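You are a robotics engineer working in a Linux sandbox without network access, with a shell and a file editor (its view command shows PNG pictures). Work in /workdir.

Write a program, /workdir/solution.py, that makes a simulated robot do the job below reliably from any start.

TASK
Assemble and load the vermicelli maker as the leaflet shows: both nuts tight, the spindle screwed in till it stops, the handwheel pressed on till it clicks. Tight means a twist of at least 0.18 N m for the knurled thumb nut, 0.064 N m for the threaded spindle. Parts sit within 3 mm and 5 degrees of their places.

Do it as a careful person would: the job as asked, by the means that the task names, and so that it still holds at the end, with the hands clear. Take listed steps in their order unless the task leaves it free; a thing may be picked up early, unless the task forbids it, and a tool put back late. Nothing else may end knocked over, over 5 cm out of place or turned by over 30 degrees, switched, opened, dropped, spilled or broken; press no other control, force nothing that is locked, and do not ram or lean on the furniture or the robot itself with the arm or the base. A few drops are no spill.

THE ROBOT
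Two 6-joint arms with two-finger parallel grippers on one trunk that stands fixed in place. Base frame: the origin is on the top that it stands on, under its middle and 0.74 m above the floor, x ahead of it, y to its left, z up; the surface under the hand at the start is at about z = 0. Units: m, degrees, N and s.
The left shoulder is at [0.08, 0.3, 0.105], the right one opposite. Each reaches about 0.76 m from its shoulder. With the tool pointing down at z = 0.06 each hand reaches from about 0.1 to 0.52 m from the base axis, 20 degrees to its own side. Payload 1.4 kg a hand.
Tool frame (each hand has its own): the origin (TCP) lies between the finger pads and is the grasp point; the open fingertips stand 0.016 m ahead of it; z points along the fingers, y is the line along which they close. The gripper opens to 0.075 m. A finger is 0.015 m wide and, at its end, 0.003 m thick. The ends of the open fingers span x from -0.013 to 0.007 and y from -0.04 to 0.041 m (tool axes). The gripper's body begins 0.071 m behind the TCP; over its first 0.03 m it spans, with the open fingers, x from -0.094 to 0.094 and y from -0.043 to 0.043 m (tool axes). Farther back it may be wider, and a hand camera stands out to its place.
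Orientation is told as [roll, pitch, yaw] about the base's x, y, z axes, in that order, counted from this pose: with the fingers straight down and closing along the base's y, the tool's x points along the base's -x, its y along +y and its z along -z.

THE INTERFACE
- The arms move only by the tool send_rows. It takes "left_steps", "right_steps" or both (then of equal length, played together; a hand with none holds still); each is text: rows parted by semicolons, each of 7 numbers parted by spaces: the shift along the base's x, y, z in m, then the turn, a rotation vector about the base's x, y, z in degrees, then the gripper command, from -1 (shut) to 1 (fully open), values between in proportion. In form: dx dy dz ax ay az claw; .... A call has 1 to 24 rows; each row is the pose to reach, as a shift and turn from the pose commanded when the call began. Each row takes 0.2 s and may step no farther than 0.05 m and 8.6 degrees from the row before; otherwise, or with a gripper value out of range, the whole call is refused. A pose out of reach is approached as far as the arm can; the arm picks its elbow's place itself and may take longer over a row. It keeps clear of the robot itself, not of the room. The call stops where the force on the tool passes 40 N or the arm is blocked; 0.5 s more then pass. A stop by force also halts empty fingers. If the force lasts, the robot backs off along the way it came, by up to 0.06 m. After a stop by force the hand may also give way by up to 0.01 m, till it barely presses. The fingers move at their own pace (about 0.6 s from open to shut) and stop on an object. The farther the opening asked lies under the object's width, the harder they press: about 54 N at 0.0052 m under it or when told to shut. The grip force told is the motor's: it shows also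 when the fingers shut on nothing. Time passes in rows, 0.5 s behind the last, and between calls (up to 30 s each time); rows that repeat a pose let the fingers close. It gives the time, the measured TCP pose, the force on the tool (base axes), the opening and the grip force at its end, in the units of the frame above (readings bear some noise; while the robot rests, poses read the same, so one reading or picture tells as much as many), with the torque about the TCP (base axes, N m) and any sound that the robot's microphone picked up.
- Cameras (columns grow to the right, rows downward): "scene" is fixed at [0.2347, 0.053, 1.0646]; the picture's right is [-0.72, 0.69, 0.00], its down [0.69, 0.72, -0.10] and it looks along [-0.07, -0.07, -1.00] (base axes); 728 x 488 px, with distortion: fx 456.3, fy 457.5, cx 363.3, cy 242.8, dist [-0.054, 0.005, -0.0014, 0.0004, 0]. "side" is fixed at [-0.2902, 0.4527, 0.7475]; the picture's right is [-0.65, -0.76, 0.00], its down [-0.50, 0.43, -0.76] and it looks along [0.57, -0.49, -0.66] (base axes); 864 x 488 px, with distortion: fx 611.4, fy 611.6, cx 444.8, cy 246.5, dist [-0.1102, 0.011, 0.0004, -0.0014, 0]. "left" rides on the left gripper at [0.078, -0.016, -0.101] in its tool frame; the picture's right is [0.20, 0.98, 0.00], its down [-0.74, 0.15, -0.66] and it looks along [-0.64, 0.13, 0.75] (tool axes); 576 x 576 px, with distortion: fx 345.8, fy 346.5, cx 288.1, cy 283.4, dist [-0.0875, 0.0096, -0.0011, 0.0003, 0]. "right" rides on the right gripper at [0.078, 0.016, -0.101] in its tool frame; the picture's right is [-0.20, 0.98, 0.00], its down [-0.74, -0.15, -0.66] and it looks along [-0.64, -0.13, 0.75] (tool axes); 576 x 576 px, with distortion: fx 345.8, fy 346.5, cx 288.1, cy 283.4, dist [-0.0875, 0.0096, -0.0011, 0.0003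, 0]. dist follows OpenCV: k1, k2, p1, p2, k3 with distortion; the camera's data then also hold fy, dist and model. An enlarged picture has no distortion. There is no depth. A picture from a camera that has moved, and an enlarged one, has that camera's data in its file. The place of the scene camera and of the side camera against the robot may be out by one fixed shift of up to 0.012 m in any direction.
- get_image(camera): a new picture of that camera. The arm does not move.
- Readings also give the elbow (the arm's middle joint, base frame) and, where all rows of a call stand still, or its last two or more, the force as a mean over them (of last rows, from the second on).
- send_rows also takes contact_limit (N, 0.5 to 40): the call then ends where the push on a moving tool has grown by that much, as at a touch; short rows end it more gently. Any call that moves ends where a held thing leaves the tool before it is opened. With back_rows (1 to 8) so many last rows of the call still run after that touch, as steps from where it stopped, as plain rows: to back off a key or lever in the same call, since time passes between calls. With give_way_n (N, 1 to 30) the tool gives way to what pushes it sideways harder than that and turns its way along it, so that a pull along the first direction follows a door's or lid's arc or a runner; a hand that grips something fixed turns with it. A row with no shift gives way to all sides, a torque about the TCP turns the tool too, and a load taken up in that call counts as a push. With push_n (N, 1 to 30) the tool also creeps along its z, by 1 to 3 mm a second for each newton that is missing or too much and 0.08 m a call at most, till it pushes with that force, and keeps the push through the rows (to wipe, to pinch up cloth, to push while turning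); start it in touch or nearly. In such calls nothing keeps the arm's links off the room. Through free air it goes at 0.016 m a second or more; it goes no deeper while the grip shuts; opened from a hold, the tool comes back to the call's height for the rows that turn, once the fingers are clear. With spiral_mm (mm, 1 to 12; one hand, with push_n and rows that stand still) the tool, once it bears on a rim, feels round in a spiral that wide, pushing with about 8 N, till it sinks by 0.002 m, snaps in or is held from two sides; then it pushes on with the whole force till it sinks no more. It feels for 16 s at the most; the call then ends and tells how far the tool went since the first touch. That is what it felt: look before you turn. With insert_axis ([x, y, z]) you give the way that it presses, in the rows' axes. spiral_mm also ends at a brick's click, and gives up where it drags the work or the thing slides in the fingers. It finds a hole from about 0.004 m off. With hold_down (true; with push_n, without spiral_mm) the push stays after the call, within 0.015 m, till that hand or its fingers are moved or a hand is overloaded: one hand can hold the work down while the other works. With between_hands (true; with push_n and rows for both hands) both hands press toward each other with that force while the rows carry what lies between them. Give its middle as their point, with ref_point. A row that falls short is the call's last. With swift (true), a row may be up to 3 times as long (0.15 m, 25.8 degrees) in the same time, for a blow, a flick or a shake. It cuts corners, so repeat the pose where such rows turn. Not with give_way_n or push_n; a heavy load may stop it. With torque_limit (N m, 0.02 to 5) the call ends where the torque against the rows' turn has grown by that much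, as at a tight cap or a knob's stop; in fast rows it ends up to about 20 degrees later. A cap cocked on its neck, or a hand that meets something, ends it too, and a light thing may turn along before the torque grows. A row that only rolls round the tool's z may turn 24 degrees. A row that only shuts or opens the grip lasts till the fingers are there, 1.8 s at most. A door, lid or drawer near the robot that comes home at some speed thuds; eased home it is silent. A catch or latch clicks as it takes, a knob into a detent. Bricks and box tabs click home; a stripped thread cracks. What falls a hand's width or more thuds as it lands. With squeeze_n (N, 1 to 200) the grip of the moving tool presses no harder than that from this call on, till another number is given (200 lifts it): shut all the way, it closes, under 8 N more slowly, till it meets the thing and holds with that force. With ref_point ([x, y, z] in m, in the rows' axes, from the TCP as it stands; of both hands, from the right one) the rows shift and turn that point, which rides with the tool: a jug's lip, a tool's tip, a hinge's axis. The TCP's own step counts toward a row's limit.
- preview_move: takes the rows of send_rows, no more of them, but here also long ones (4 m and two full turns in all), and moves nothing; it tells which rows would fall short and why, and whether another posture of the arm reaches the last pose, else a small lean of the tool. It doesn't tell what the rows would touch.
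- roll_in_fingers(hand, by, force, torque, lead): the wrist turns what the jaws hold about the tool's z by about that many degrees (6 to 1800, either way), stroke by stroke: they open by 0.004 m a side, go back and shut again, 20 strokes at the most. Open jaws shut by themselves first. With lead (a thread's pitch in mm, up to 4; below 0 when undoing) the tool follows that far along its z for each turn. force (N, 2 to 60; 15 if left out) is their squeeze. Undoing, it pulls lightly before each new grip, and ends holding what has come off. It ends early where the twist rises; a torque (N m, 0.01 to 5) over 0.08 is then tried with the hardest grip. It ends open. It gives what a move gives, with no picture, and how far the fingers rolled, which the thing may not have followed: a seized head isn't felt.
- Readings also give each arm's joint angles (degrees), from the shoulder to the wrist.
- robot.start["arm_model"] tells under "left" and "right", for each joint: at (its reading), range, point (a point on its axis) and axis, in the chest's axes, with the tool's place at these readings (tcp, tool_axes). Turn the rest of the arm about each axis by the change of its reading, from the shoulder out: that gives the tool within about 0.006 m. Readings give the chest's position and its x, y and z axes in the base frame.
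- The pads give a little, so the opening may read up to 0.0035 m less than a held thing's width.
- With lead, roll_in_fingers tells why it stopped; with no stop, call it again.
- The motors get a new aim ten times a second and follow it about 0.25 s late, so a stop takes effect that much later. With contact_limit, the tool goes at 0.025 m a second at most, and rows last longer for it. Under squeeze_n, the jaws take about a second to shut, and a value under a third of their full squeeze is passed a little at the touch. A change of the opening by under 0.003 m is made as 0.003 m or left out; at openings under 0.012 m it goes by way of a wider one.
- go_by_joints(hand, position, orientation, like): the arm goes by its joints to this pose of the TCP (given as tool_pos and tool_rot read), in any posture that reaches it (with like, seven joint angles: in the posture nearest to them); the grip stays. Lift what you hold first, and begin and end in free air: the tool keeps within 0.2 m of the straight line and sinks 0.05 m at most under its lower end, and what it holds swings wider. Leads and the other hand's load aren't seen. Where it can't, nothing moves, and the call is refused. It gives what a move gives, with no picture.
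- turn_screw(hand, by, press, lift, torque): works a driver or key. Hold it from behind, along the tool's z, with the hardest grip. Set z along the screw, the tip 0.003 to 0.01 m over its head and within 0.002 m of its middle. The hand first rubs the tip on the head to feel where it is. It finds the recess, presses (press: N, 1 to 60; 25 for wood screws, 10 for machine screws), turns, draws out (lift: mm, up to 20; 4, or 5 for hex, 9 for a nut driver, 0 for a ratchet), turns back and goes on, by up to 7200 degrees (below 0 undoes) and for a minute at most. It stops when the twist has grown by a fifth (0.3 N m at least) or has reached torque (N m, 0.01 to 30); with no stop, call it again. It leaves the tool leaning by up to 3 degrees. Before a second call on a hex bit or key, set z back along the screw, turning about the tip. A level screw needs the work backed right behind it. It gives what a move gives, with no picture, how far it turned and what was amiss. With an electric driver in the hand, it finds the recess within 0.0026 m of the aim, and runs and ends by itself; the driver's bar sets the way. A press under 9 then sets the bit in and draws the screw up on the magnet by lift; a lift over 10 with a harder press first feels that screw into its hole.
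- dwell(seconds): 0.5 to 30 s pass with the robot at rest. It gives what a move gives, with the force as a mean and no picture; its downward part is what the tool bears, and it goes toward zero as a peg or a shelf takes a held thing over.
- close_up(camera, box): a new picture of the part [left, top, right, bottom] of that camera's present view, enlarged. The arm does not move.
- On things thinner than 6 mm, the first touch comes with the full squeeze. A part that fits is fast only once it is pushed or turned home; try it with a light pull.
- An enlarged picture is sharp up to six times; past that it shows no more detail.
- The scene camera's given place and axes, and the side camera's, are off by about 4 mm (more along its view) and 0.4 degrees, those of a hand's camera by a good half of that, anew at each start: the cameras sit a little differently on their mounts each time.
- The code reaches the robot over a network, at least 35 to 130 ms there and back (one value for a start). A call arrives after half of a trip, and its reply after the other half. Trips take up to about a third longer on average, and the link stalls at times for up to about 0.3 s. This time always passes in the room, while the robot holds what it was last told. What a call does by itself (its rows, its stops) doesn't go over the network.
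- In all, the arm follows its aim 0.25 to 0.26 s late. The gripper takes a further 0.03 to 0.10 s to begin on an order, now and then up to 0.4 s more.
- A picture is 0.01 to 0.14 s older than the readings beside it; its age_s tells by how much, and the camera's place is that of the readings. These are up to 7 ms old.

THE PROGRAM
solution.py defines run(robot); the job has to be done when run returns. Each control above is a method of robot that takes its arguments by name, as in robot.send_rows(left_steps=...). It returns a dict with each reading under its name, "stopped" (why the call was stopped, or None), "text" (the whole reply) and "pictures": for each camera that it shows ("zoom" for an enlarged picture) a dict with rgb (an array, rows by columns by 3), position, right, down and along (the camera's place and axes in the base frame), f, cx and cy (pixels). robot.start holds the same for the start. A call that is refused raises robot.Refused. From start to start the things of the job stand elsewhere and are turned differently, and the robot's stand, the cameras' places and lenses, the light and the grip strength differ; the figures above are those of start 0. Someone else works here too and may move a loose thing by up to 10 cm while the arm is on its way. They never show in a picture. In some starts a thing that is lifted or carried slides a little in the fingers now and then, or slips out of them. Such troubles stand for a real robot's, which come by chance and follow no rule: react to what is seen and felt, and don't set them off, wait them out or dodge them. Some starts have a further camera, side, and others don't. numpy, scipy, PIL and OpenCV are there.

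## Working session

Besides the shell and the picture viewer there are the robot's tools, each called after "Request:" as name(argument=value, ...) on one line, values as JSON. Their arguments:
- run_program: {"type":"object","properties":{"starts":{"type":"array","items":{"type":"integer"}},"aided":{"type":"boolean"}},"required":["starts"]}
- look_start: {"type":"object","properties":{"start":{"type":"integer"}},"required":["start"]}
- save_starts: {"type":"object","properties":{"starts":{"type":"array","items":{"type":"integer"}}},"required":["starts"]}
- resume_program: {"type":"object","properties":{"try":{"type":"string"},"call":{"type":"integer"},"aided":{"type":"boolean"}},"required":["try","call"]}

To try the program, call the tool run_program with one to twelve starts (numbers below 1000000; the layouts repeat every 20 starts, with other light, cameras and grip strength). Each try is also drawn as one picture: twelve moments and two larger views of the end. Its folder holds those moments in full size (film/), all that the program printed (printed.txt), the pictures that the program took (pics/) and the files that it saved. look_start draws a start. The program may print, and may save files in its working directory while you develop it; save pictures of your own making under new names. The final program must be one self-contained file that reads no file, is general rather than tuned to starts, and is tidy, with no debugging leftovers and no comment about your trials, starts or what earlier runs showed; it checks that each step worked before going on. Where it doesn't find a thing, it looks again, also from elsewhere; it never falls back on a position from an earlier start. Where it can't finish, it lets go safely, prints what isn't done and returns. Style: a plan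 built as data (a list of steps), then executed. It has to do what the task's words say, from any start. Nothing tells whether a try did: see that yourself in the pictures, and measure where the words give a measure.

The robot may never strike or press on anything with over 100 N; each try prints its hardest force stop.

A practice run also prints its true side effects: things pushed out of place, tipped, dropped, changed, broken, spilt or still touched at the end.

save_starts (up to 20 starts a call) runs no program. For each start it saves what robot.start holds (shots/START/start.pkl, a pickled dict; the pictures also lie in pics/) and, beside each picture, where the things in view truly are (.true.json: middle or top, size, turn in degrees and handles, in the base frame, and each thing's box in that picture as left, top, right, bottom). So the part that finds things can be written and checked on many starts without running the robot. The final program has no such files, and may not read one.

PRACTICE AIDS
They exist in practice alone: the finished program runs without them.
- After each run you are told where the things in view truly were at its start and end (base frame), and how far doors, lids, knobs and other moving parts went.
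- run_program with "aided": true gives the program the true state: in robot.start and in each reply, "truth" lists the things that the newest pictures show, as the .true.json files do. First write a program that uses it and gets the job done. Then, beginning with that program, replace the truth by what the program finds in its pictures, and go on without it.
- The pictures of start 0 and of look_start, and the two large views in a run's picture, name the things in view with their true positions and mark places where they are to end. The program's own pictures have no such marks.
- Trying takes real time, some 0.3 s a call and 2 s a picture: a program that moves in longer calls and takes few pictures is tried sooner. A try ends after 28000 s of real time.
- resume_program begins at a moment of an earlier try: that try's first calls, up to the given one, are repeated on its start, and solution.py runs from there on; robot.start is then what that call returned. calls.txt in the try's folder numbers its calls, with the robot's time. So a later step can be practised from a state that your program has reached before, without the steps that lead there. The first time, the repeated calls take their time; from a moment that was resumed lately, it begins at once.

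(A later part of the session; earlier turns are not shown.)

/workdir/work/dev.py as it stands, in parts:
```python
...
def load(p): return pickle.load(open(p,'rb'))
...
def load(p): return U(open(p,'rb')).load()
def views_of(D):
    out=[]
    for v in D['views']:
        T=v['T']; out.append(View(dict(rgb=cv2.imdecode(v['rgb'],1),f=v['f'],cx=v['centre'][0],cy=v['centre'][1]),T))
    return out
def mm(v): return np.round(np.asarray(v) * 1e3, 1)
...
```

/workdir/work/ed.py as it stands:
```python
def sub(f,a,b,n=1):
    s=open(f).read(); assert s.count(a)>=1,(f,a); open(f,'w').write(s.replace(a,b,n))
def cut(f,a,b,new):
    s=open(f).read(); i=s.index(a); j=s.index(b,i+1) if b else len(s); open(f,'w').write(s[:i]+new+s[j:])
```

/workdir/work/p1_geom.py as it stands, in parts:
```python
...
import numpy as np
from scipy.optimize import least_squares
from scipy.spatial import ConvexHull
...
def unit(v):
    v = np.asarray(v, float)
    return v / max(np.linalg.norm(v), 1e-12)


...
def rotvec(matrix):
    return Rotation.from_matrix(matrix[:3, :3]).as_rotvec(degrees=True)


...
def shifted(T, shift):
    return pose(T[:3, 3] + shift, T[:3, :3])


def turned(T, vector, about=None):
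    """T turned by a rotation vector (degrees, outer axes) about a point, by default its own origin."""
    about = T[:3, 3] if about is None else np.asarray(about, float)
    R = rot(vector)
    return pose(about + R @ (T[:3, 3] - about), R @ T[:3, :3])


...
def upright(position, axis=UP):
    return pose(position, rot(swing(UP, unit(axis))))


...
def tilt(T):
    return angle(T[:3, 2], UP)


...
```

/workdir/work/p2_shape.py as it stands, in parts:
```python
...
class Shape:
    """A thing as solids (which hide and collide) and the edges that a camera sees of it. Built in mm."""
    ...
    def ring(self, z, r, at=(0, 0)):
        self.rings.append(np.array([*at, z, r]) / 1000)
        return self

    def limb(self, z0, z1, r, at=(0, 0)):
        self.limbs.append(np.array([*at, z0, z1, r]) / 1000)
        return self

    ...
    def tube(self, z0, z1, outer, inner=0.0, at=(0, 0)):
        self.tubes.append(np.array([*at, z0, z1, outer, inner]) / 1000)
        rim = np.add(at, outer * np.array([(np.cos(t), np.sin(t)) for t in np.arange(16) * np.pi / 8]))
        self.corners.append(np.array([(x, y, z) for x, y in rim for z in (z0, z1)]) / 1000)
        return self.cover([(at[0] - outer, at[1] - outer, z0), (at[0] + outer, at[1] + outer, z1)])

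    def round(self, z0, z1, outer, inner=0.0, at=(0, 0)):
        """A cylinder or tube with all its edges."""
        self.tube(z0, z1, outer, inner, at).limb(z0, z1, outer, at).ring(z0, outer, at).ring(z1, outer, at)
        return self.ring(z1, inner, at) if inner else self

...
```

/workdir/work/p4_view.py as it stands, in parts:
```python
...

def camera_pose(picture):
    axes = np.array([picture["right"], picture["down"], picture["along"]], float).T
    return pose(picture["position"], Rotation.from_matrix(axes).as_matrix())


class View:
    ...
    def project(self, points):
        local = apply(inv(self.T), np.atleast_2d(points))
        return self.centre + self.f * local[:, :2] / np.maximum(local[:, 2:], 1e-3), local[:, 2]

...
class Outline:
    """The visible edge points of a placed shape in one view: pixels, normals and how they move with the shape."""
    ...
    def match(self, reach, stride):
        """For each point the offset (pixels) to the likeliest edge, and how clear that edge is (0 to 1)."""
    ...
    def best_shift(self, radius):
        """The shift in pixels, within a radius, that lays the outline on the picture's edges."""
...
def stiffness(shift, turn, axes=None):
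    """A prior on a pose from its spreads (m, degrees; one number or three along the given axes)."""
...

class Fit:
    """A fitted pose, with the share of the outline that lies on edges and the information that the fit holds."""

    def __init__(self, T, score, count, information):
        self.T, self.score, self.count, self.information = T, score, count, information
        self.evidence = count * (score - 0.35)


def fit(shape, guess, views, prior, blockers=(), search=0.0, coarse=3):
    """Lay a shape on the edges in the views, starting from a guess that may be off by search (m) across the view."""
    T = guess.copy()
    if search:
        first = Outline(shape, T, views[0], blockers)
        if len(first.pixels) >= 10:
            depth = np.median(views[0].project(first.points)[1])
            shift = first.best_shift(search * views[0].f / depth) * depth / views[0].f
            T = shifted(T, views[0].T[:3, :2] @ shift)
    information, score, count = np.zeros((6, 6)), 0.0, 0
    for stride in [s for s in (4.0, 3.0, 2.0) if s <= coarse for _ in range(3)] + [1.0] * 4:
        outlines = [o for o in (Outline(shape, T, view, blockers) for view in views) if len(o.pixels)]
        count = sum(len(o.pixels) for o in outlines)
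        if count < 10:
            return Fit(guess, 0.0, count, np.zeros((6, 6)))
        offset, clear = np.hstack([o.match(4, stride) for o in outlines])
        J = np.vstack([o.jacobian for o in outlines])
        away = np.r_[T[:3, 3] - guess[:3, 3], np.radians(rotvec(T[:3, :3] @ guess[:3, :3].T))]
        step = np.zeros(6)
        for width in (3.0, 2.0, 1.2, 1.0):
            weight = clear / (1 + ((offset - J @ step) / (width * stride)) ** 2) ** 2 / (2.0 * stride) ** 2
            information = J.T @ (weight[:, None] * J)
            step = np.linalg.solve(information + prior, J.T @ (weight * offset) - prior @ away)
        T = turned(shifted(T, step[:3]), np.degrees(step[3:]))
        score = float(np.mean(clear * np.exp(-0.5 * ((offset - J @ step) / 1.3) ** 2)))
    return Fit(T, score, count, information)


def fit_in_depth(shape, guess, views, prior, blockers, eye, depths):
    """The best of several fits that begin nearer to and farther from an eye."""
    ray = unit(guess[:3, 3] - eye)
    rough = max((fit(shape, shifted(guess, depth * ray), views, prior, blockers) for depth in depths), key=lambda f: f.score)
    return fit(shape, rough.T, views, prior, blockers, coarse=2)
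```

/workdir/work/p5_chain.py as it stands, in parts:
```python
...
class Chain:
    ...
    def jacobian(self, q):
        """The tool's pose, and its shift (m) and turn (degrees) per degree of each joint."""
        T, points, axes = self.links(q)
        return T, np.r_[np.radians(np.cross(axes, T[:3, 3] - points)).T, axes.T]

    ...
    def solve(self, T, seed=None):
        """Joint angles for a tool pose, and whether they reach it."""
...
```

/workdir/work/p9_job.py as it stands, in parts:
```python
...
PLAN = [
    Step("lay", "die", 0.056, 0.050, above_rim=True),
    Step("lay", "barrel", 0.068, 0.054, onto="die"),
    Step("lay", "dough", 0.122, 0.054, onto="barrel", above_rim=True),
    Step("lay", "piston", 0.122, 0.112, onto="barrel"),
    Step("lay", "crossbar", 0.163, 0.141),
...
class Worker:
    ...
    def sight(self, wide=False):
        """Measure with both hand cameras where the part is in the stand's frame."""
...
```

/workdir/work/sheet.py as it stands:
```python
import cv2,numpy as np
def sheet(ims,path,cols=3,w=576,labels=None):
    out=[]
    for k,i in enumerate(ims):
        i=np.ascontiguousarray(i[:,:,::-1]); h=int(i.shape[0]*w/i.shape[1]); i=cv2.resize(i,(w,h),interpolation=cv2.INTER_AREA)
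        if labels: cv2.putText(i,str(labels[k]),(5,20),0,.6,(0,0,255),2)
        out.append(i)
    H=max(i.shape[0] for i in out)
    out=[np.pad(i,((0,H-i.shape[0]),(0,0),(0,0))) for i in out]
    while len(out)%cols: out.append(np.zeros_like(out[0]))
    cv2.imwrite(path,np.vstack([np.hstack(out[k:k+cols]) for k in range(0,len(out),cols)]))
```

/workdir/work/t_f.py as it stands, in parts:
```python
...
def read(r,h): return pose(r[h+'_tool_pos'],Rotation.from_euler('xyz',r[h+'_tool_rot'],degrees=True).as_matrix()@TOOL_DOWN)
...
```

```bash
cd /workdir/runs; awk '/STEP lay dough/,0' 025_start75/log.txt | grep -v "review" | cut -c1-160 | head -40; awk '/STEP lay barrel/,/STEP lay dough/' 025_start67/log.txt | grep -v "review" | cut -c1-130 | awk '!/option/ || /barrel 0\.[4-9]/' | head -70
```

```text
[174 287s] STEP lay dough
[178 287s]   hold left 0.046 90 11.6 12.0
[178 287s]   hold left 0.046 80 10.4 12.4
[178 287s]   hold left 0.046 70 16.8 12.2
[178 287s]   hold left 0.046 60 17.2 10.0
[178 287s]   hold left 0.046 50 17.2 7.1
[178 287s]   hold left 0.046 70 13.1 8.9
[178 287s]   hold left 0.046 80 14.6 9.1
[178 287s]   hold left 0.033 90 11.7 12.0
[178 287s]   hold left 0.033 80 10.6 12.4
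[178 287s]   hold left 0.033 70 16.5 12.4
[178 287s]   hold left 0.033 60 17.2 10.1
[178 287s]   hold left 0.033 50 17.2 7.4
[178 287s]   hold left 0.033 70 12.5 8.9
[182 304s]   see dough 0.76 248 [ 0.3  0.7 -2.3  0.6  0.   0.5] z 19.2 tilt 89.9
[182 304s]   worth 16.5 16.6
[184 306s]   see dough 0.74 303 [-1.9 -2.  -0.2  0.1  0.  -0.2] z 19.0 tilt 89.8
[190 328s]   gap 34.0 7.8 [ 0.3 -0.7  5.9 -0.3 -0.4  0.1]
[192 330s]   load dough 0.59 278 [ 4.5  0.1  2.3 -0.9 -0.2  0.3] gap 34.0
lay the dough: no free way for the left arm
[194 340s] TROUBLE no free way for the left arm
[195 340s]   load dough 0.62 272 [ 0.1 -0.3 -1.1 -2.  -0.6  1.1] gap 34.0
lay the dough: the left hand can't reach that far
[195 340s] TROUBLE the left hand can't reach that far
[196 340s]   load dough 0.59 275 [-0.1  0.3  1.3 -0.7  0.7  0.1] gap 34.0
lay the dough: the left hand can't reach that far
[196 340s] TROUBLE the left hand can't reach that far
[197 340s]   load dough 0.6 279 [ 0.1 -0.1 -0.4 -1.1 -0.2  0.3] gap 34.0
lay the dough: the left hand can't reach that far
[197 340s] TROUBLE the left hand can't reach that far
[198 340s]   load dough 0.61 271 [-0.  -0.3 -0.8 -2.1 -0.5  1. ] gap 34.0
lay the dough: the left hand can't reach that far
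[198 340s] TROUBLE the left hand can't reach that far
[199 340s]   load dough 0.59 276 [-0.1  0.3  1.3 -0.7  0.7  0.1] gap 34.0
lay the dough: the left hand can't reach that far
[199 340s] TROUBLE the left hand can't reach that far
[200 340s]   load dough 0.62 274 [ 0.1 -0.2 -0.8 -1.6 -0.4  0.6] gap 34.0
lay the dough: the left hand can't reach that far
[200 340s] TROUBLE the left hand can't reach that far
[201 340s]   load dough 0.59 276 [-0.1  0.2  0.7 -0.9  0.3  0.2] gap 34.0
[113 183s] STEP lay barrel
[119 183s]   hold left 0.052 10 17.6 17.8
[119 183s]   hold left 0.052 15 17.1 17.8
[119 183s]   hold left 0.052 20 16.6 18.0
[119 183s]   hold left 0.052 25 16.0 18.0
[123 197s]   see barrel 0.87 281 [ 5.2  0.3 -0.1 -0.1 -4.  -0. ] z 5.6 tilt 14.1
[123 197s]   worth 17.6 17.1
[125 200s]   see barrel 0.07 318 [ 4.   0.6  0.2 -0.5 -1.4 -0.1] z 5.8 tilt 15.5
lay the barrel: it is not where it was
[125 200s] TROUBLE it is not where it was
[140 205s]   stand 0.81 [ 1.8 -1.7 -0.3  0.1 -0.2 -0. ]
[161 205s]   option barrel 0.53 207 [ 454.5 -224.5   43.6] 95 11.3
[178 237s]   option barrel 0.46 151 [ 435.  -310.8   35.1] 94 6.2
[218 321s]   option barrel 0.45 176 [464.6 292.6  33.1] 90 1.1
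[227 344s]   option barrel 0.63 211 [ 345.5 -166.    33.3] 90 -0.9
[229 344s]   hold right 0.052 80 18.3 12.5
[229 344s]   hold right 0.052 70 18.2 16.6
[229 344s]   hold right 0.052 60 18.2 14.8
[229 344s]   hold right 0.052 50 17.7 15.1
[229 344s]   hold right 0.052 80 12.0 17.6
[229 344s]   hold right 0.052 90 13.4 6.2
[229 344s]   hold right 0.038 70 17.5 15.9
[229 344s]   hold right 0.038 60 16.3 14.8
[229 344s]   hold right 0.038 50 15.5 15.1
[229 344s]   hold right 0.038 40 5.8 11.7
[229 344s]   hold right 0.038 80 16.3 11.9
[233 378s]   see barrel 0.17 287 [15.5  7.9  1.6 -1.1  1.5 -1.3] z 35.0 tilt 88.4
lay the barrel: it is not where it was
[233 378s] TROUBLE it is not where it was
[248 386s]   stand 0.81 [-0. -0.  0. -0.  0.  0.]
[269 386s]   option barrel 0.53 210 [ 454.6 -224.5   43.6] 96 11.0
[327 510s]   option barrel 0.42 166 [462.6 291.8  33.2] 90 0.9
[336 533s]   option barrel 0.49 137 [ 331.6 -146.5   33.2] 90 -1.1
[342 563s]   option barrel 0.86 220 [170.2 301.4  34.2] 0 1.1
[342 563s]   hold left 0.052 10 12.9 17.9
[342 563s]   hold left 0.052 15 7.1 17.9
[346 576s]   see barrel 0.86 231 [-1.4  4.3 -0.5  0.6  0.3 -0. ] z -0.3 tilt 0.4
[346 576s]   worth 12.9 13.6
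[348 578s]   see barrel 0.86 249 [-0.7  0.8  0.4 -0.1  0.   0. ] z 0.1 tilt 0.4
[353 594s]   gap 48.8 58.6 [ 0.1 -0.1  0.1 -0.2  0.1  0.1]
[355 597s]   load barrel 0.87 238 [-0.1  0.1  0.4  0.1 -0.2 -0. ] gap 48.8
[360 615s]   load barrel 0.91 287 [-0. -0.  0.  0. -0. -0.] gap 48.8
[361 615s]   wide right 0.83 376 [-0.3  0.   0.4  0.2  0.  -0. ]
[362 615s]   near right 0.82 409 [-0.3 -0.1  0.2 -0.  -0.  -0.2]
[363 615s]   wide left 0.87 295 [-1.4  0.2  0.9  0.   0.  -0.1]
[364 615s]   near left 0.85 349 [ 0.3 -0.1  0.1 -0.  -0.1  0. ]
[364 615s]   part 0.91 332 [ 0.   0.1  0.2 -0.  -0.   0. ] at [-2.8 -0.  14.3] tilt 0.9
[364 615s]   part 0.91 332 [ 0.   0.1  0.2 -0.  -0.   0. ] at [-2.8 -0.  14.3] tilt 0.9
[368 630s]   near right 0.83 363 [ 0.1 -0.2 -0.1 -0.1 -0.   0.1]
[369 630s]   near left 0.84 330 [ 0.4  0.3 -0.3 -0.1  0.  -0.1]
[369 630s]   part 0.91 383 [-0.  0. -0.  0.  0. -0.] at [ 0.1 -0.5  4.1] tilt 0.2
[370 634s]   lowered [-0.5  0.3  3.6 -0.6 -0.2 -0. ] [2.2, -2.3, 2.6]
[372 644s]   felt [-0.4  1.7 -6.   0.8  0.5 -0.1] [0.7, -1.3, -1.9]
[373 644s]   near right 0.66 314 [ 0.  -0.1 -0.1 -0.   0.  -0.1]
[374 644s]   near left 0.73 277 [ 0.3  0.5  0.1 -0.   0.1  0.1]
[374 644s]   part 0.88 372 [ 0.  -0.2 -0.  -0.2 -0.   0. ] at [-1.4  1.8 -7.2] tilt 0.7
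[375 648s]   lowered [-0.7  1.6 -0.4  0.2  0.2  0. ] [-1.4, 1.7, -2.3]
[376 648s]   near right 0.64 328 [-0.2  0.2  0.  -0.   0.  -0. ]
[377 648s]   near left 0.71 278 [ 0.1  0.6 -0.5  0.1 -0.   0.2]
[377 648s]   part 0.89 353 [ 0.1 -0.1 -0.  -0.  -0.1  0. ] at [ -0.9   1.4 -13.9] tilt 0.2
[381 654s]   near right 0.71 509 [ 0.2 -0.1 -0.2 -0.   0.   0.1]
[382 654s]   near left 0.73 543 [0.4 0.1 0.2 0.  0.1 0.2]
[382 654s]   part 0.89 453 [ 0.3 -0.   0.  -0.1 -0.3 -0. ] at [ -0.6   1.3 -14. ] tilt 0.1
[382 654s] STEP lay dough
```

```bash
cd /workdir/work; python3 - <<'E'
from dev import *
fs=sorted(glob.glob('/workdir/runs/025_start64/fits/0330*partnut*.jpg'))+sorted(glob.glob('/workdir/runs/025_start64/fits/0330*near*.jpg'))+sorted(glob.glob('/workdir/runs/025_start64/fits/0329*near*.jpg'))+sorted(glob.glob('/workdir/runs/025_start64/fits/0331*.jpg'))+sorted(glob.glob('/workdir/runs/025_start64/fits/0537*partnut*.jpg'))
print(fs)
sheet([cv2.imread(f)[:,:,::-1] for f in fs],'/workdir/work/a.png',4,480,[f.split('/')[-1][:-4] for f in fs])
E
```

```text
['/workdir/runs/025_start64/fits/0330_168_nearleft_0.jpg', '/workdir/runs/025_start64/fits/0331_169_nearright_0.jpg', '/workdir/runs/025_start64/fits/0331_170_partnut_0.jpg', '/workdir/runs/025_start64/fits/0331_170_partnut_1.jpg', '/workdir/runs/025_start64/fits/0331_171_partnut_0.jpg', '/workdir/runs/025_start64/fits/0331_171_partnut_1.jpg', '/workdir/runs/025_start64/fits/0537_284_partnut_0.jpg', '/workdir/runs/025_start64/fits/0537_284_partnut_1.jpg', '/workdir/runs/025_start64/fits/0537_285_partnut_0.jpg', '/workdir/runs/025_start64/fits/0537_285_partnut_1.jpg']
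```

View /workdir/work/a.png

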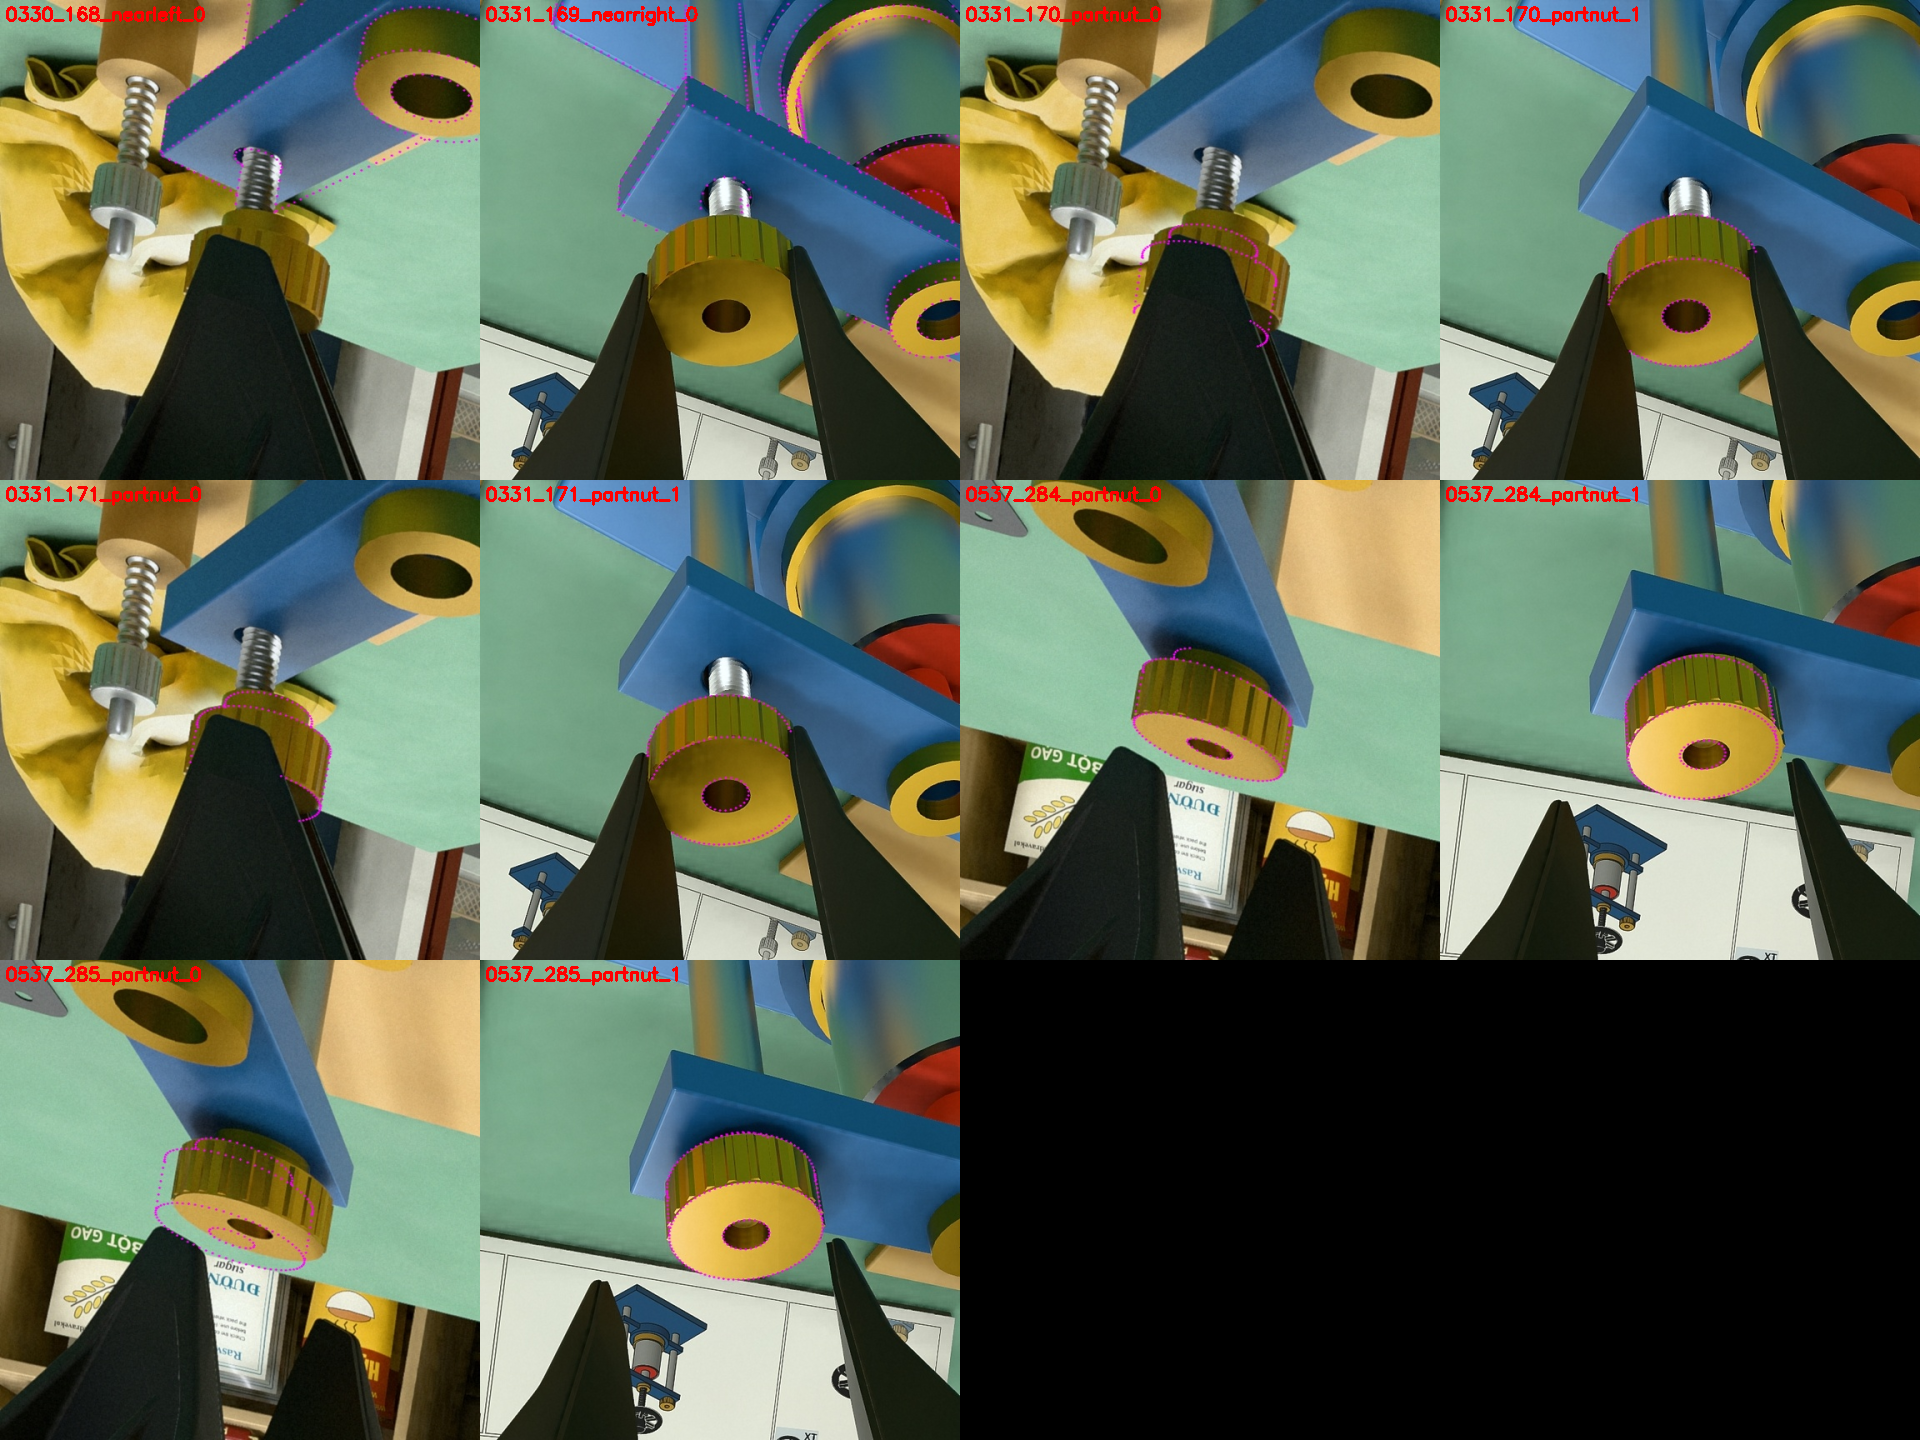

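```bash
cd /workdir/work; cp -r . /tmp/work_bak_$(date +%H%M) 2>/dev/null; python3 - <<'E'
from ed import *
cut('p4_view.py','class Fit:','def fit_in_depth','''class Fit:
    """A fitted pose, with the share of its outline that lies on edges and the number of points on that outline."""

    def __init__(self, T, score, count):
        self.T, self.score, self.count = T, score, count
        self.evidence = count * (score - 0.35)


def fit(shape, guess, views, prior, blockers=(), search=0.0, coarse=3):
    """Lay a shape on the edges in the views, starting from a guess that may be off by search (m) across the first view.

    Each of several views may be a little out of place against the others, most of all along its line of sight.
    """
    T, slips = guess.copy(), np.zeros((len(views), 3))
    if search:
        first = Outline(shape, T, views[0], blockers)
        if len(first.pixels) >= 10:
            depth = np.median(views[0].project(first.points)[1])
            shift = first.best_shift(search * views[0].f / depth) * depth / views[0].f
            T = shifted(T, views[0].T[:3, :2] @ shift)
    slack = SLACK if len(views) > 1 else 1e-6
    prior = block_diag(prior, *(stiffness(slack, 1, upright((0, 0, 0), T[:3, 3] - view.eye))[:3, :3] for view in views))
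    for stride in [s for s in (4.0, 3.0, 2.0) if s <= coarse for _ in range(3)] + [1.0] * 4:
        outlines = [Outline(shape, shifted(T, slip), view, blockers) for view, slip in zip(views, slips)]
        counts = np.array([len(o.pixels) for o in outlines])
        if counts.sum() < 10:
            return Fit(guess, 0.0, counts.sum())
        offset, clear = np.hstack([o.match(4, stride) for o in outlines if len(o.pixels)])
        J = np.c_[np.vstack([o.jacobian for o in outlines]), block_diag(*(o.jacobian[:, :3] for o in outlines))]
        away = np.r_[T[:3, 3] - guess[:3, 3], np.radians(rotvec(T[:3, :3] @ guess[:3, :3].T)), slips.ravel()]
        step = np.zeros(len(away))
        for width in (3.0, 2.0, 1.2, 1.0):
            weight = clear / (1 + ((offset - J @ step) / (width * stride)) ** 2) ** 2 / (2.0 * stride) ** 2
            step = np.linalg.solve(J.T @ (weight[:, None] * J) + prior, J.T @ (weight * offset) - prior @ away)
        T, slips = turned(shifted(T, step[:3]), np.degrees(step[3:6])), slips + step[6:].reshape(-1, 3)
    on_edge = clear * np.exp(-0.5 * ((offset - J @ step) / 1.3) ** 2)
    out = Fit(T, float(np.average(on_edge, weights=np.repeat(1 / (counts + 40), counts))), counts.sum())
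    out.slips, out.each = slips, [round(float(np.mean(x)), 2) if len(x) else 0 for x in np.split(on_edge, np.cumsum(counts)[:-1])] #dbg
    return out #dbg


''')
sub('p4_view.py','def camera_pose','SLACK = (0.0003, 0.0003, 0.003)\n\n\ndef camera_pose')
sub('p1_geom.py','from scipy.optimize','from scipy.linalg import block_diag\nfrom scipy.optimize')
E
cat > t_slack.py <<'E'
from dev import *
import dev,re
def cases(s):
    log=open(f'/workdir/runs/025_start{s}/log.txt').read().split('\n')
    steps=[(int(re.match(r'\[(\d+)',l)[1]),l.split('STEP ')[1]) for l in log if 'STEP' in l]
    seen=set()
    for f in sorted(glob.glob(f'/workdir/runs/025_start{s}/fits/*part*.pkl')):
        n=int(f.split('/')[-1][:4])
        if n in seen: continue
        seen.add(n)
        k=max(i for i,(c,_) in enumerate(steps) if c<n)
        yield n,PLAN[k],(k+1<len(steps) and steps[k+1][0]==n),f
if __name__=='__main__':
  for s in sys.argv[2:]:
    for n,step,last,f in cases(s):
        if not (step.action=='screw' or last): continue
        try: D=load(f)
        except Exception as e: continue
        V=views_of(D); out=[]
        for slack in eval(sys.argv[1]):
            dev.SLACK=slack
            F=fit_in_depth(D['shape'],D['T'],V,stiffness(.003,4.),D['blockers'],V[1].eye,(-.004,0,.004))
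            out.append(f"{F.score:.2f} {F.each} at {mm(F.T[:3,3]-[0,step.side,step.place])} t{tilt(F.T):.1f} slips {[mm(v.T[:3,:3].T@d).tolist() for v,d in zip(V,F.slips)] if slack!=1e-6 else ''}")
        print(s,n,step.action,step.part,' | '.join(out),flush=True)
E
for s in 61 62 63 64 65 67 69 70 75 76; do echo -n "$s:$(ls ../runs/025_start$s/fits/*part*.pkl | wc -l) "; done; timeout 500 python3 t_slack.py "[1e-6,(.0003,.0003,.003)]" 64 65 | cut -c1-220
```

```text
61:33 62:82 63:84 64:301 65:80 67:75 69:80 70:83 75:15 76:86 64 105 lay die 0.85 [0.87, 0.82] at [-0.2  0.7 -0. ] t0.1 slips  | 0.86 [0.87, 0.85] at [-0.3  0.7  0. ] t0.0 slips [[-0.1, -0.1, 0.4], [-0.1, -0.1, 0.4]]
64 153 lay barrel 0.90 [0.87, 0.94] at [-1.2  1.1  0. ] t0.2 slips  | 0.91 [0.88, 0.94] at [-1.1  1.1  0.1] t0.2 slips [[0.0, -0.1, 0.1], [0.0, -0.1, 0.3]]
64 206 lay dough 0.85 [0.97, 0.78] at [ 1.3 -2.  -0.3] t0.3 slips  | 0.85 [0.98, 0.77] at [ 1.2 -2.  -0.4] t0.1 slips [[-0.0, 0.4, -0.5], [-0.0, 0.1, -0.3]]
64 259 lay piston 0.65 [0.7, 0.59] at [-1.5  0.4 -0.2] t0.3 slips  | 0.67 [0.73, 0.62] at [-1.4  0.4 -0.2] t0.4 slips [[-0.1, 0.2, -0.4], [0.0, -0.1, 0.7]]
64 300 lay crossbar 0.71 [0.64, 0.78] at [-0.8  0.8 -0. ] t3.4 slips  | 0.80 [0.79, 0.82] at [-1.5  0.6 -0.3] t0.5 slips [[-1.9, -2.5, 3.5], [-0.2, 0.4, -0.3]]
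64 425 lay right nut 0.52 [0.46, 0.58] at [-0.4  1.   0.1] t2.9 slips  | 0.76 [0.73, 0.79] at [-1.3  1.2  0. ] t1.3 slips [[1.9, 2.1, -4.3], [-0.1, 0.9, -2.9]]
64 433 screw right nut 0.55 [0.24, 0.84] at [-3.7  0.4 10.1] t0.9 slips  | 0.80 [0.75, 0.85] at [-0.5  1.5  7.4] t0.8 slips [[1.6, 1.6, -2.3], [0.3, 0.8, -5.0]]
64 450 screw right nut 0.52 [0.23, 0.76] at [-5.8 -0.4  7.3] t0.6 slips  | 0.71 [0.65, 0.76] at [-0.1  1.9  2.9] t0.8 slips [[0.4, 0.3, -0.2], [0.3, 0.8, -6.4]]
64 463 screw right nut 0.57 [0.68, 0.48] at [ 0.2  1.3 -0.6] t1.6 slips  | 0.75 [0.68, 0.81] at [-0.3  1.7 -0.7] t0.7 slips [[0.6, 0.6, -0.5], [0.3, 0.5, -4.9]]
64 487 screw right nut 0.56 [0.51, 0.61] at [-0.4  1.  -0.6] t2.3 slips  | 0.81 [0.76, 0.86] at [-0.4  1.6 -0.7] t0.6 slips [[0.9, 1.0, -0.9], [0.3, 0.7, -3.9]]
64 512 screw right nut 0.59 [0.56, 0.61] at [-0.4  1.2 -0.5] t1.8 slips  | 0.78 [0.73, 0.83] at [-0.4  1.6 -0.6] t0.6 slips [[0.7, 0.7, -0.7], [0.2, 0.6, -3.7]]
64 537 screw right nut 0.59 [0.74, 0.45] at [-0.3  1.2 -0.5] t0.9 slips  | 0.82 [0.76, 0.87] at [-0.5  1.6 -0.6] t0.7 slips [[0.6, 0.6, -0.6], [0.2, 0.7, -3.8]]
64 545 screw right nut 0.59 [0.64, 0.55] at [ 0.   1.3 -0.6] t2.1 slips  | 0.74 [0.67, 0.8] at [-0.5  1.6 -0.6] t0.7 slips [[0.7, 0.7, -0.8], [0.2, 0.4, -3.8]]
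64 572 screw right nut 0.59 [0.6, 0.58] at [-0.3  1.7 -0.8] t1.4 slips  | 0.79 [0.74, 0.83] at [-0.4  1.8 -1. ] t0.7 slips [[0.7, 0.7, -0.8], [0.2, 0.7, -3.5]]
64 597 screw right nut 0.65 [0.74, 0.58] at [-0.2  1.7 -0.8] t1.2 slips  | 0.77 [0.76, 0.78] at [-0.4  1.8 -0.9] t0.7 slips [[0.5, 0.5, -0.7], [0.0, 0.6, -3.2]]
64 605 screw right nut 0.65 [0.71, 0.6] at [ 0.   1.8 -0.8] t1.7 slips  | 0.77 [0.7, 0.82] at [-0.4  1.7 -0.9] t0.7 slips [[0.5, 0.5, -0.6], [0.1, 0.3, -3.1]]
65 113 lay die 0.82 [0.79, 0.85] at [-0.5  0.6 -0.1] t0.2 slips  | 0.85 [0.82, 0.89] at [-0.5  0.7  0. ] t0.0 slips [[0.2, -0.2, 1.2], [0.1, -0.2, 0.6]]
65 189 lay barrel 0.89 [0.85, 0.92] at [-0.4  0.3 -0.1] t0.2 slips  | 0.90 [0.86, 0.94] at [-0.4  0.3  0.1] t0.2 slips [[0.1, -0.1, 0.2], [0.0, -0.2, 0.3]]
65 239 lay dough 0.64 [0.35, 0.81] at [1.5 1.2 0.1] t1.0 slips  | 0.65 [0.41, 0.79] at [1.4 1.4 0.2] t1.2 slips [[0.1, -0.1, 0.2], [-0.0, 0.2, -0.3]]
65 283 lay piston 0.63 [0.58, 0.67] at [-0.8  1.6 -0. ] t0.3 slips  | 0.67 [0.62, 0.71] at [-0.5  1.4 -0.4] t0.1 slips [[-0.7, 0.8, -1.4], [-0.0, 0.4, -1.7]]
65 329 lay crossbar 0.79 [0.78, 0.8] at [-0.5 -0.5 -0.1] t0.2 slips  | 0.85 [0.86, 0.84] at [-0.4 -0.4 -0.1] t0.4 slips [[0.0, -1.5, 2.3], [0.1, -0.3, 1.2]]
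65 368 lay right nut 0.62 [0.49, 0.75] at [-1.  -2.2  0.2] t0.9 slips  | 0.78 [0.72, 0.83] at [-0.7 -2.  -0.1] t0.3 slips [[0.4, 2.8, -4.4], [0.1, 0.2, -1.8]]
65 376 screw right nut 0.63 [0.52, 0.74] at [-1.1 -2.   7.9] t0.5 slips  | 0.76 [0.74, 0.78] at [-0.7 -1.9  7.6] t0.2 slips [[0.3, 2.7, -4.9], [0.0, 0.2, -1.3]]
65 390 screw right nut 0.68 [0.55, 0.8] at [-0.3 -1.6  3.4] t1.6 slips  | 0.78 [0.74, 0.82] at [-0.5 -1.8  3.4] t0.6 slips [[0.2, 2.7, -4.6], [0.0, 0.1, -1.1]]
65 403 screw right nut 0.61 [0.37, 0.81] at [-1.  -2.   0.3] t0.4 slips  | 0.74 [0.66, 0.8] at [-0.5 -1.8 -0. ] t0.3 slips [[0.3, 2.9, -4.6], [0.1, 0.0, -1.4]]
65 460 lay left nut 0.63 [0.66, 0.61] at [-1.2 -1.1 -0.1] t1.4 slips  | 0.74 [0.7, 0.77] at [-1.3 -1.1 -0.2] t0.9 slips [[1.0, 1.0, -1.9], [-0.0, 0.5, -2.1]]
65 468 screw left nut 0.61 [0.58, 0.64] at [-1.1 -1.4  7.5] t0.8 slips  | 0.74 [0.71, 0.77] at [-1.1 -1.2  7.3] t0.4 slips [[1.6, 1.7, -3.1], [0.1, 0.5, -2.3]]
65 482 screw left nut 0.63 [0.57, 0.69] at [-0.9 -1.1  3.3] t0.9 slips  | 0.77 [0.72, 0.82] at [-1.  -1.2  3.2] t0.5 slips [[1.4, 1.5, -2.6], [0.1, 0.2, -1.8]]
65 495 screw left nut 0.68 [0.74, 0.63] at [-0.8 -1.5 -0.1] t1.1 slips  | 0.77 [0.81, 0.74] at [-1.  -1.2 -0.2] t0.3 slips [[1.3, 1.5, -2.4], [0.1, 0.3, -2.4]]
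65 547 lay spindle 0.63 [0.56, 0.69] at [-0.5 -0.5  0.2] t0.5 slips  | 0.62 [0.56, 0.68] at [-0.5 -0.6 -0.1] t0.4 slips [[0.1, 0.4, -0.6], [0.1, 0.4, -0.8]]
65 555 screw spindle 0.65 [0.64, 0.67] at [-0.3 -0.4 10. ] t0.7 slips  | 0.67 [0.66, 0.67] at [-0.3 -0.4  9.7] t0.6 slips [[0.0, 0.5, -0.9], [0.0, 0.2, -0.3]]
65 569 screw spindle 0.63 [0.6, 0.65] at [-0.2 -0.2  5. ] t0.7 slips  | 0.64 [0.63, 0.65] at [-0.2 -0.1  5. ] t0.8 slips [[-0.0, -0.1, 0.2], [0.0, 0.1, -0.3]]
65 582 screw spindle 0.62 [0.6, 0.65] at [-0.2 -0.3  0.1] t0.5 slips  | 0.63 [0.62, 0.64] at [-0.4 -0.4 -0.1] t0.5 slips [[0.1, 0.3, -0.3], [0.1, 0.2, -0.5]]
65 589 screw spindle 0.63 [0.61, 0.66] at [-0.1 -0.2  0.1] t0.7 slips  | 0.64 [0.61, 0.67] at [-0.3 -0.4 -0.1] t0.6 slips [[0.1, 0.4, -0.6], [0.1, 0.2, -0.6]]
```

```bash
cd /workdir/work; python3 - <<'E'
from dev import *
fs=sum((sorted(glob.glob(f'/workdir/runs/025_start65/fits/{n}*.jpg')) for n in ('0367','0368','0374','0375')),[])
print(fs)
sheet([cv2.imread(f)[:,:,::-1] for f in fs[:8]],'/workdir/work/a.png',4,500,[f.split('/')[-1][:-4] for f in fs])
E
awk '/STEP lay right nut/,/STEP lay left nut/' ../runs/025_start65/log.txt | grep -v "stroke\|hold\|review" | cut -c1-130 | head -40
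```

```text
['/workdir/runs/025_start65/fits/0367_177_nearleft_0.jpg', '/workdir/runs/025_start65/fits/0368_178_nearright_0.jpg', '/workdir/runs/025_start65/fits/0368_179_partnut_0.jpg', '/workdir/runs/025_start65/fits/0368_179_partnut_1.jpg', '/workdir/runs/025_start65/fits/0374_181_nearleft_0.jpg', '/workdir/runs/025_start65/fits/0375_182_wideright_0.jpg']
[329 636s] STEP lay right nut
[335 652s]   see nut 0.78 185 [-1.3  2.3  4.2  1.4  0.2 -0. ] z 12.6 tilt 1.1
[335 652s]   worth 11.5 15.8
[337 655s]   see nut 0.68 205 [ 0.6  0.5 -1.4  0.  -0.2  0. ] z 11.2 tilt 1.0
[343 675s]   gap 27.1 51.9 [ 0.5 -0.4  0.5 -0.1 -0.1 -0.1]
[345 678s]   load nut 0.82 162 [ 0.4  0.3  1.1  0.1 -0.1 -0. ] gap 27.1
[350 694s]   load nut 0.8 160 [-0.   0.  -0.  -0.  -0.1  0. ] gap 27.1
[351 694s]   wide left 0.88 102 [-2.3 -3.3 -2.   0.2 -0.3  0.2]
[352 694s]   near left 0.79 170 [ 0.2 -0.6 -0.  -0.  -0.   0.1]
[353 694s]   wide right 0.7 631 [-2.3  0.4  0.5 -0.4 -0.2  0.3]
[354 694s]   near right 0.62 366 [ 0.8  0.2 -1.5 -0.3 -0.   0.1]
[354 694s]   part 0.7 229 [ 0.2  0.1 -0.2  0.2 -0.   0. ] at [ 3.  -4.3 17.4] tilt 1.1
[354 694s]   part 0.49 228 [-1.6 -0.7  1.3 -0.6  0.9  0. ] at [ 1.2 -5.  18.9] tilt 0.7
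[357 706s]   near left 0.84 160 [-0.1 -0.3 -0.2 -0.  -0.1  0. ]
[358 706s]   near right 0.65 338 [ 0.9 -1.  -0.   0.  -0.  -0.1]
[358 706s]   part 0.72 226 [ 0.7  0.1 -0.5 -0.1 -0.5  0. ] at [0.2 0.6 4.1] tilt 0.3
[359 710s]   lowered [-0.5  0.5  3.8  0.3 -0.5  0.1] [0.8, 0.5, 4.0]
[361 720s]   felt [-0.8 -1.  -3.4 -0.7  0.7 -0.1] [-0.5, -0.3, -2.3]
[362 720s]   near left 0.85 138 [ 0.6 -0.4 -0.1 -0.1 -0.   0.1]
[363 720s]   near right 0.67 312 [-0.4  0.7  0.  -0.   0.   0.1]
[363 720s]   part 0.67 215 [ 0.2  0.2 -0.1  1.6 -1.5 -0. ] at [-0.7 -1.7 -4.6] tilt 1.3
[367 726s]   near left 0.63 272 [ 0.1 -0.2 -0.2 -0.  -0.   0. ]
[368 726s]   near right 0.66 395 [ 0.2 -0.7 -0.  -0.  -0.  -0.1]
[368 726s]   part 0.63 312 [-0.3 -0.5  0.2 -1.5  0.1 -0. ] at [-1.  -2.2 -4.1] tilt 0.9
[368 726s] STEP screw right nut
[373 738s]   wide left 0.86 159 [-1.  -4.2 -0.9  0.6 -0.2  0.3]
[374 738s]   near left 0.67 336 [ 0.3 -0.2  0.1  0.  -0.  -0.1]
[375 738s]   wide right 0.71 611 [-1.2  0.1  0.6  0.   0.1 -0.5]
[376 738s]   near right 0.62 359 [ 0.9  0.4 -0.9 -0.1 -0.1  0.2]
[376 738s]   part 0.63 329 [-0.1  0.1 -0.   0.3  0.4 -0. ] at [-1.1 -2.   0.2] tilt 0.5
[376 738s]   part 0.45 332 [-2.9 -0.6  2.2  0.7  1.1 -0. ] at [-3.8 -2.8  2.4] tilt 0.4
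[389 796s]   near left 0.63 256 [-0.  -0.1 -0.5  0.  -0.   0.1]
[390 796s]   near right 0.58 300 [ 0.5 -0.2  0.3  0.1  0.  -0.1]
[390 796s]   part 0.71 278 [ 0.8  0.5 -0.4  1.5 -0.7  0. ] at [-0.3 -1.6 -4.3] tilt 1.6
[402 850s]   near left 0.64 228 [-0.1 -0.1 -0.2 -0.  -0.  -0.1]
[403 850s]   near right 0.56 287 [-0.1 -0.1 -0.2 -0.   0.  -0. ]
[403 850s]   part 0.67 236 [-0.7 -0.4  0.3 -1.2  0.6 -0. ] at [-1.  -2.  -7.4] tilt 0.4
[407 860s]     resistance [0.05, 0.04, 0.03] 38.6 0.0
[413 874s]     resistance [0.4, 0.57, 0.41, 0.35, 0.28] 27.1 34.6
[415 877s]   tightened 0.35 0.53
```

View /workdir/work/a.png

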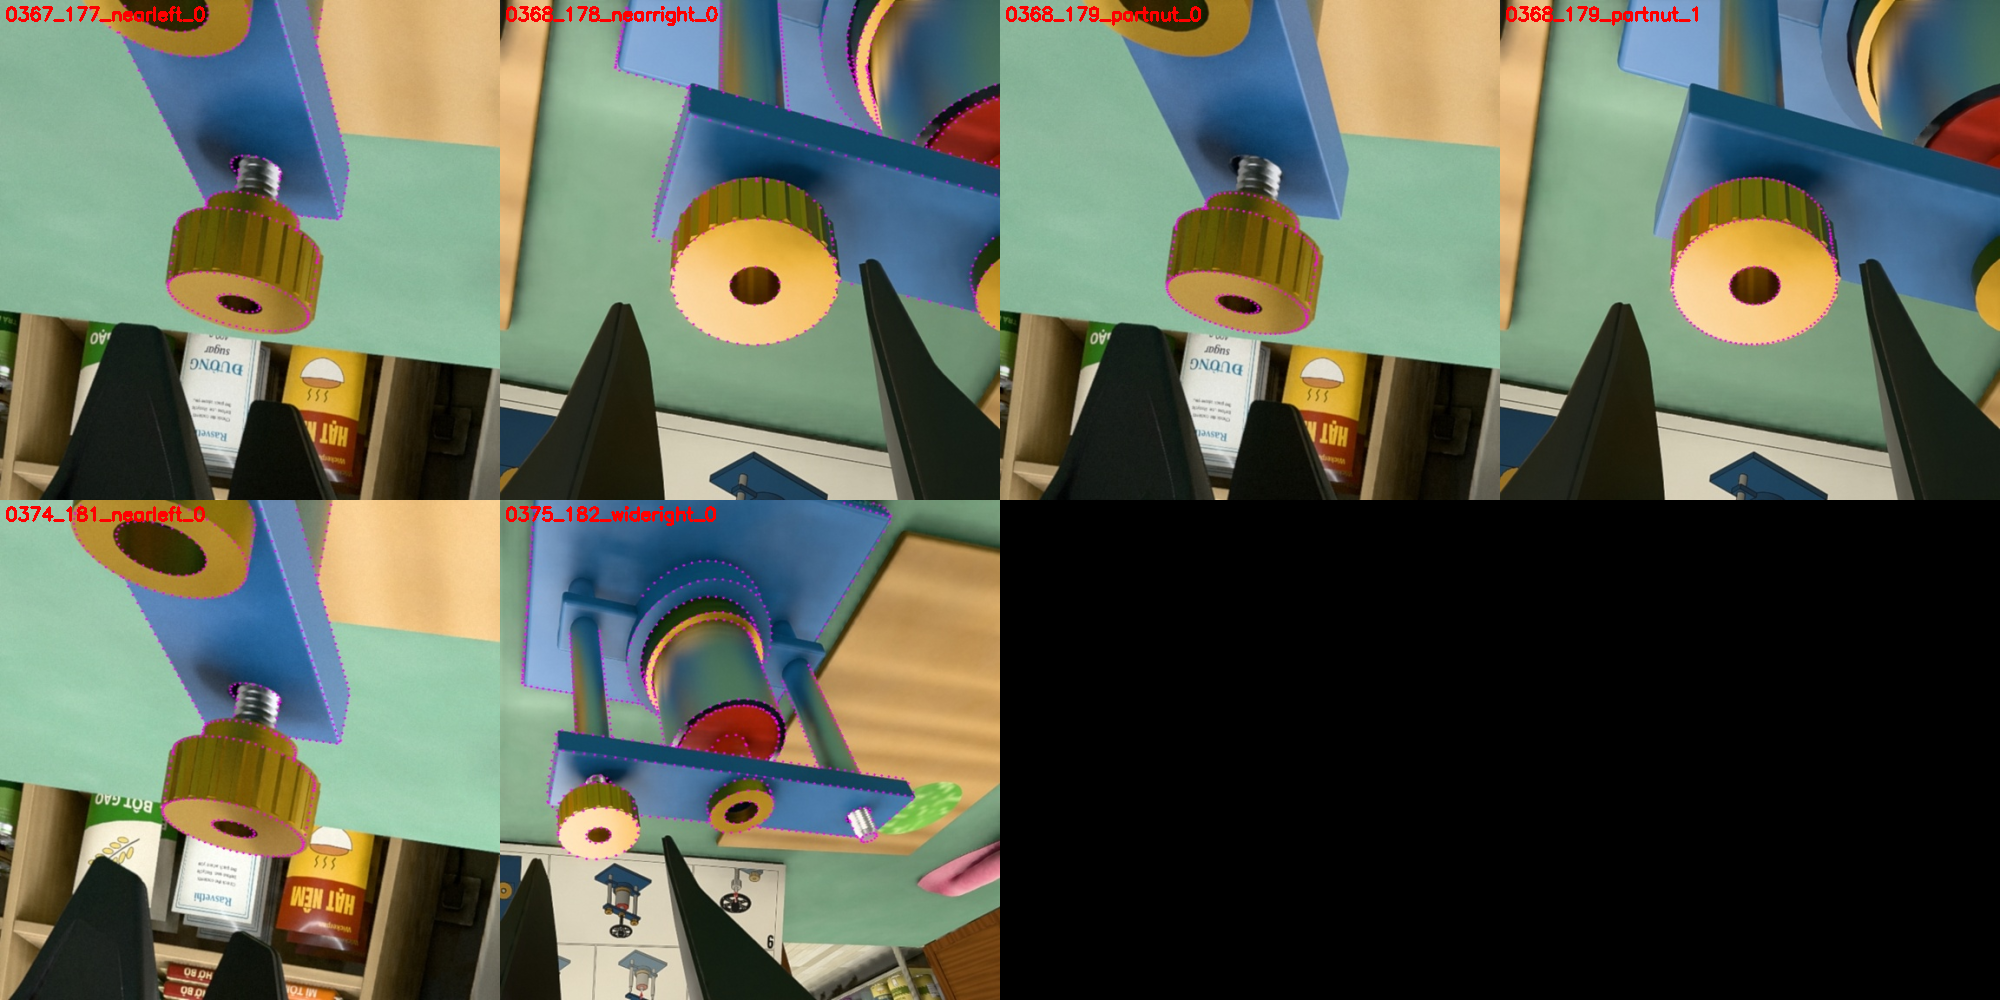

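```bash
cd /workdir/work; cat > t_nut.py <<'E'
from t_slack import *
items=[]
for s in (62,63,65,67,69,70,76):
    for n,step,last,f in cases(s):
        if step.kind=='nut' and (step.action=='screw' or last):
            try: D=load(f)
            except: continue
            items.append((step,D,views_of(D)))
items=items[::3]; print(len(items))
def nut(r=13.8,rt=13.8,rb=13.8,h=16,c=5,rc=9,ri=4.2):
    return Shape().tube(c,h,min(r,rt),ri).limb(c,h,r).ring(h,rt).ring(c,rb).ring(h,ri).round(0,c,rc).ring(0,ri)
for k in [{},dict(r=14,rt=14,rb=14),dict(r=14.3,rt=14,rb=14),dict(r=14.3,rt=14,rb=14.2),dict(r=14.3,rt=14,rb=14,ri=4.3),dict(r=14.3,rt=14,rb=14,ri=4.1),dict(r=14.3,rt=14,rb=14,ri=4.3,rc=8.5),dict(r=14.3,rt=14,rb=14,ri=4.3,rc=9.4)]:
    R=[]
    for step,D,V in items:
        F=fit(nut(**k),D['T'],V,stiffness(.003,4.),D['blockers'],coarse=2)
        R.append([*F.each,*(1e3*d@unit(F.T[:3,3]-v.eye) for v,d in zip(V,F.slips)),*mm(F.T[:2,3]-[0,step.side]),tilt(F.T)])
    print(k,np.round(np.mean(R,0),3),np.round(np.std(R,0)[2:],2),flush=True)
E
timeout 550 python3 t_nut.py
```

```text
23
{} [ 0.747  0.768 -2.286 -1.776 -0.335 -0.352  0.427] [0.95 0.72 0.67 0.54 0.25]
{'r': 14, 'rt': 14, 'rb': 14} [ 0.76   0.782 -1.407 -0.566 -0.37  -0.309  0.298] [0.93 0.73 0.67 0.52 0.23]
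{'r': 14.3, 'rt': 14, 'rb': 14} [ 0.8    0.826 -1.564 -0.736 -0.365 -0.304  0.303] [0.93 0.77 0.65 0.53 0.2 ]
{'r': 14.3, 'rt': 14, 'rb': 14.2} [ 0.786  0.807 -1.046 -0.282 -0.343 -0.274  0.318] [0.98 0.84 0.66 0.52 0.21]
{'r': 14.3, 'rt': 14, 'rb': 14, 'ri': 4.3} [ 0.792  0.822 -1.498 -0.698 -0.37  -0.3    0.298] [0.93 0.77 0.65 0.53 0.2 ]
{'r': 14.3, 'rt': 14, 'rb': 14, 'ri': 4.1} [ 0.795  0.816 -1.609 -0.771 -0.357 -0.304  0.306] [0.93 0.76 0.64 0.53 0.21]
{'r': 14.3, 'rt': 14, 'rb': 14, 'ri': 4.3, 'rc': 8.5} [ 0.727  0.805 -2.077 -0.918 -0.365 -0.287  0.31 ] [1.01 0.92 0.64 0.5  0.19]
{'r': 14.3, 'rt': 14, 'rb': 14, 'ri': 4.3, 'rc': 9.4} [ 0.746  0.798 -0.813 -0.597 -0.383 -0.339  0.323] [0.94 0.74 0.64 0.51 0.21]
```

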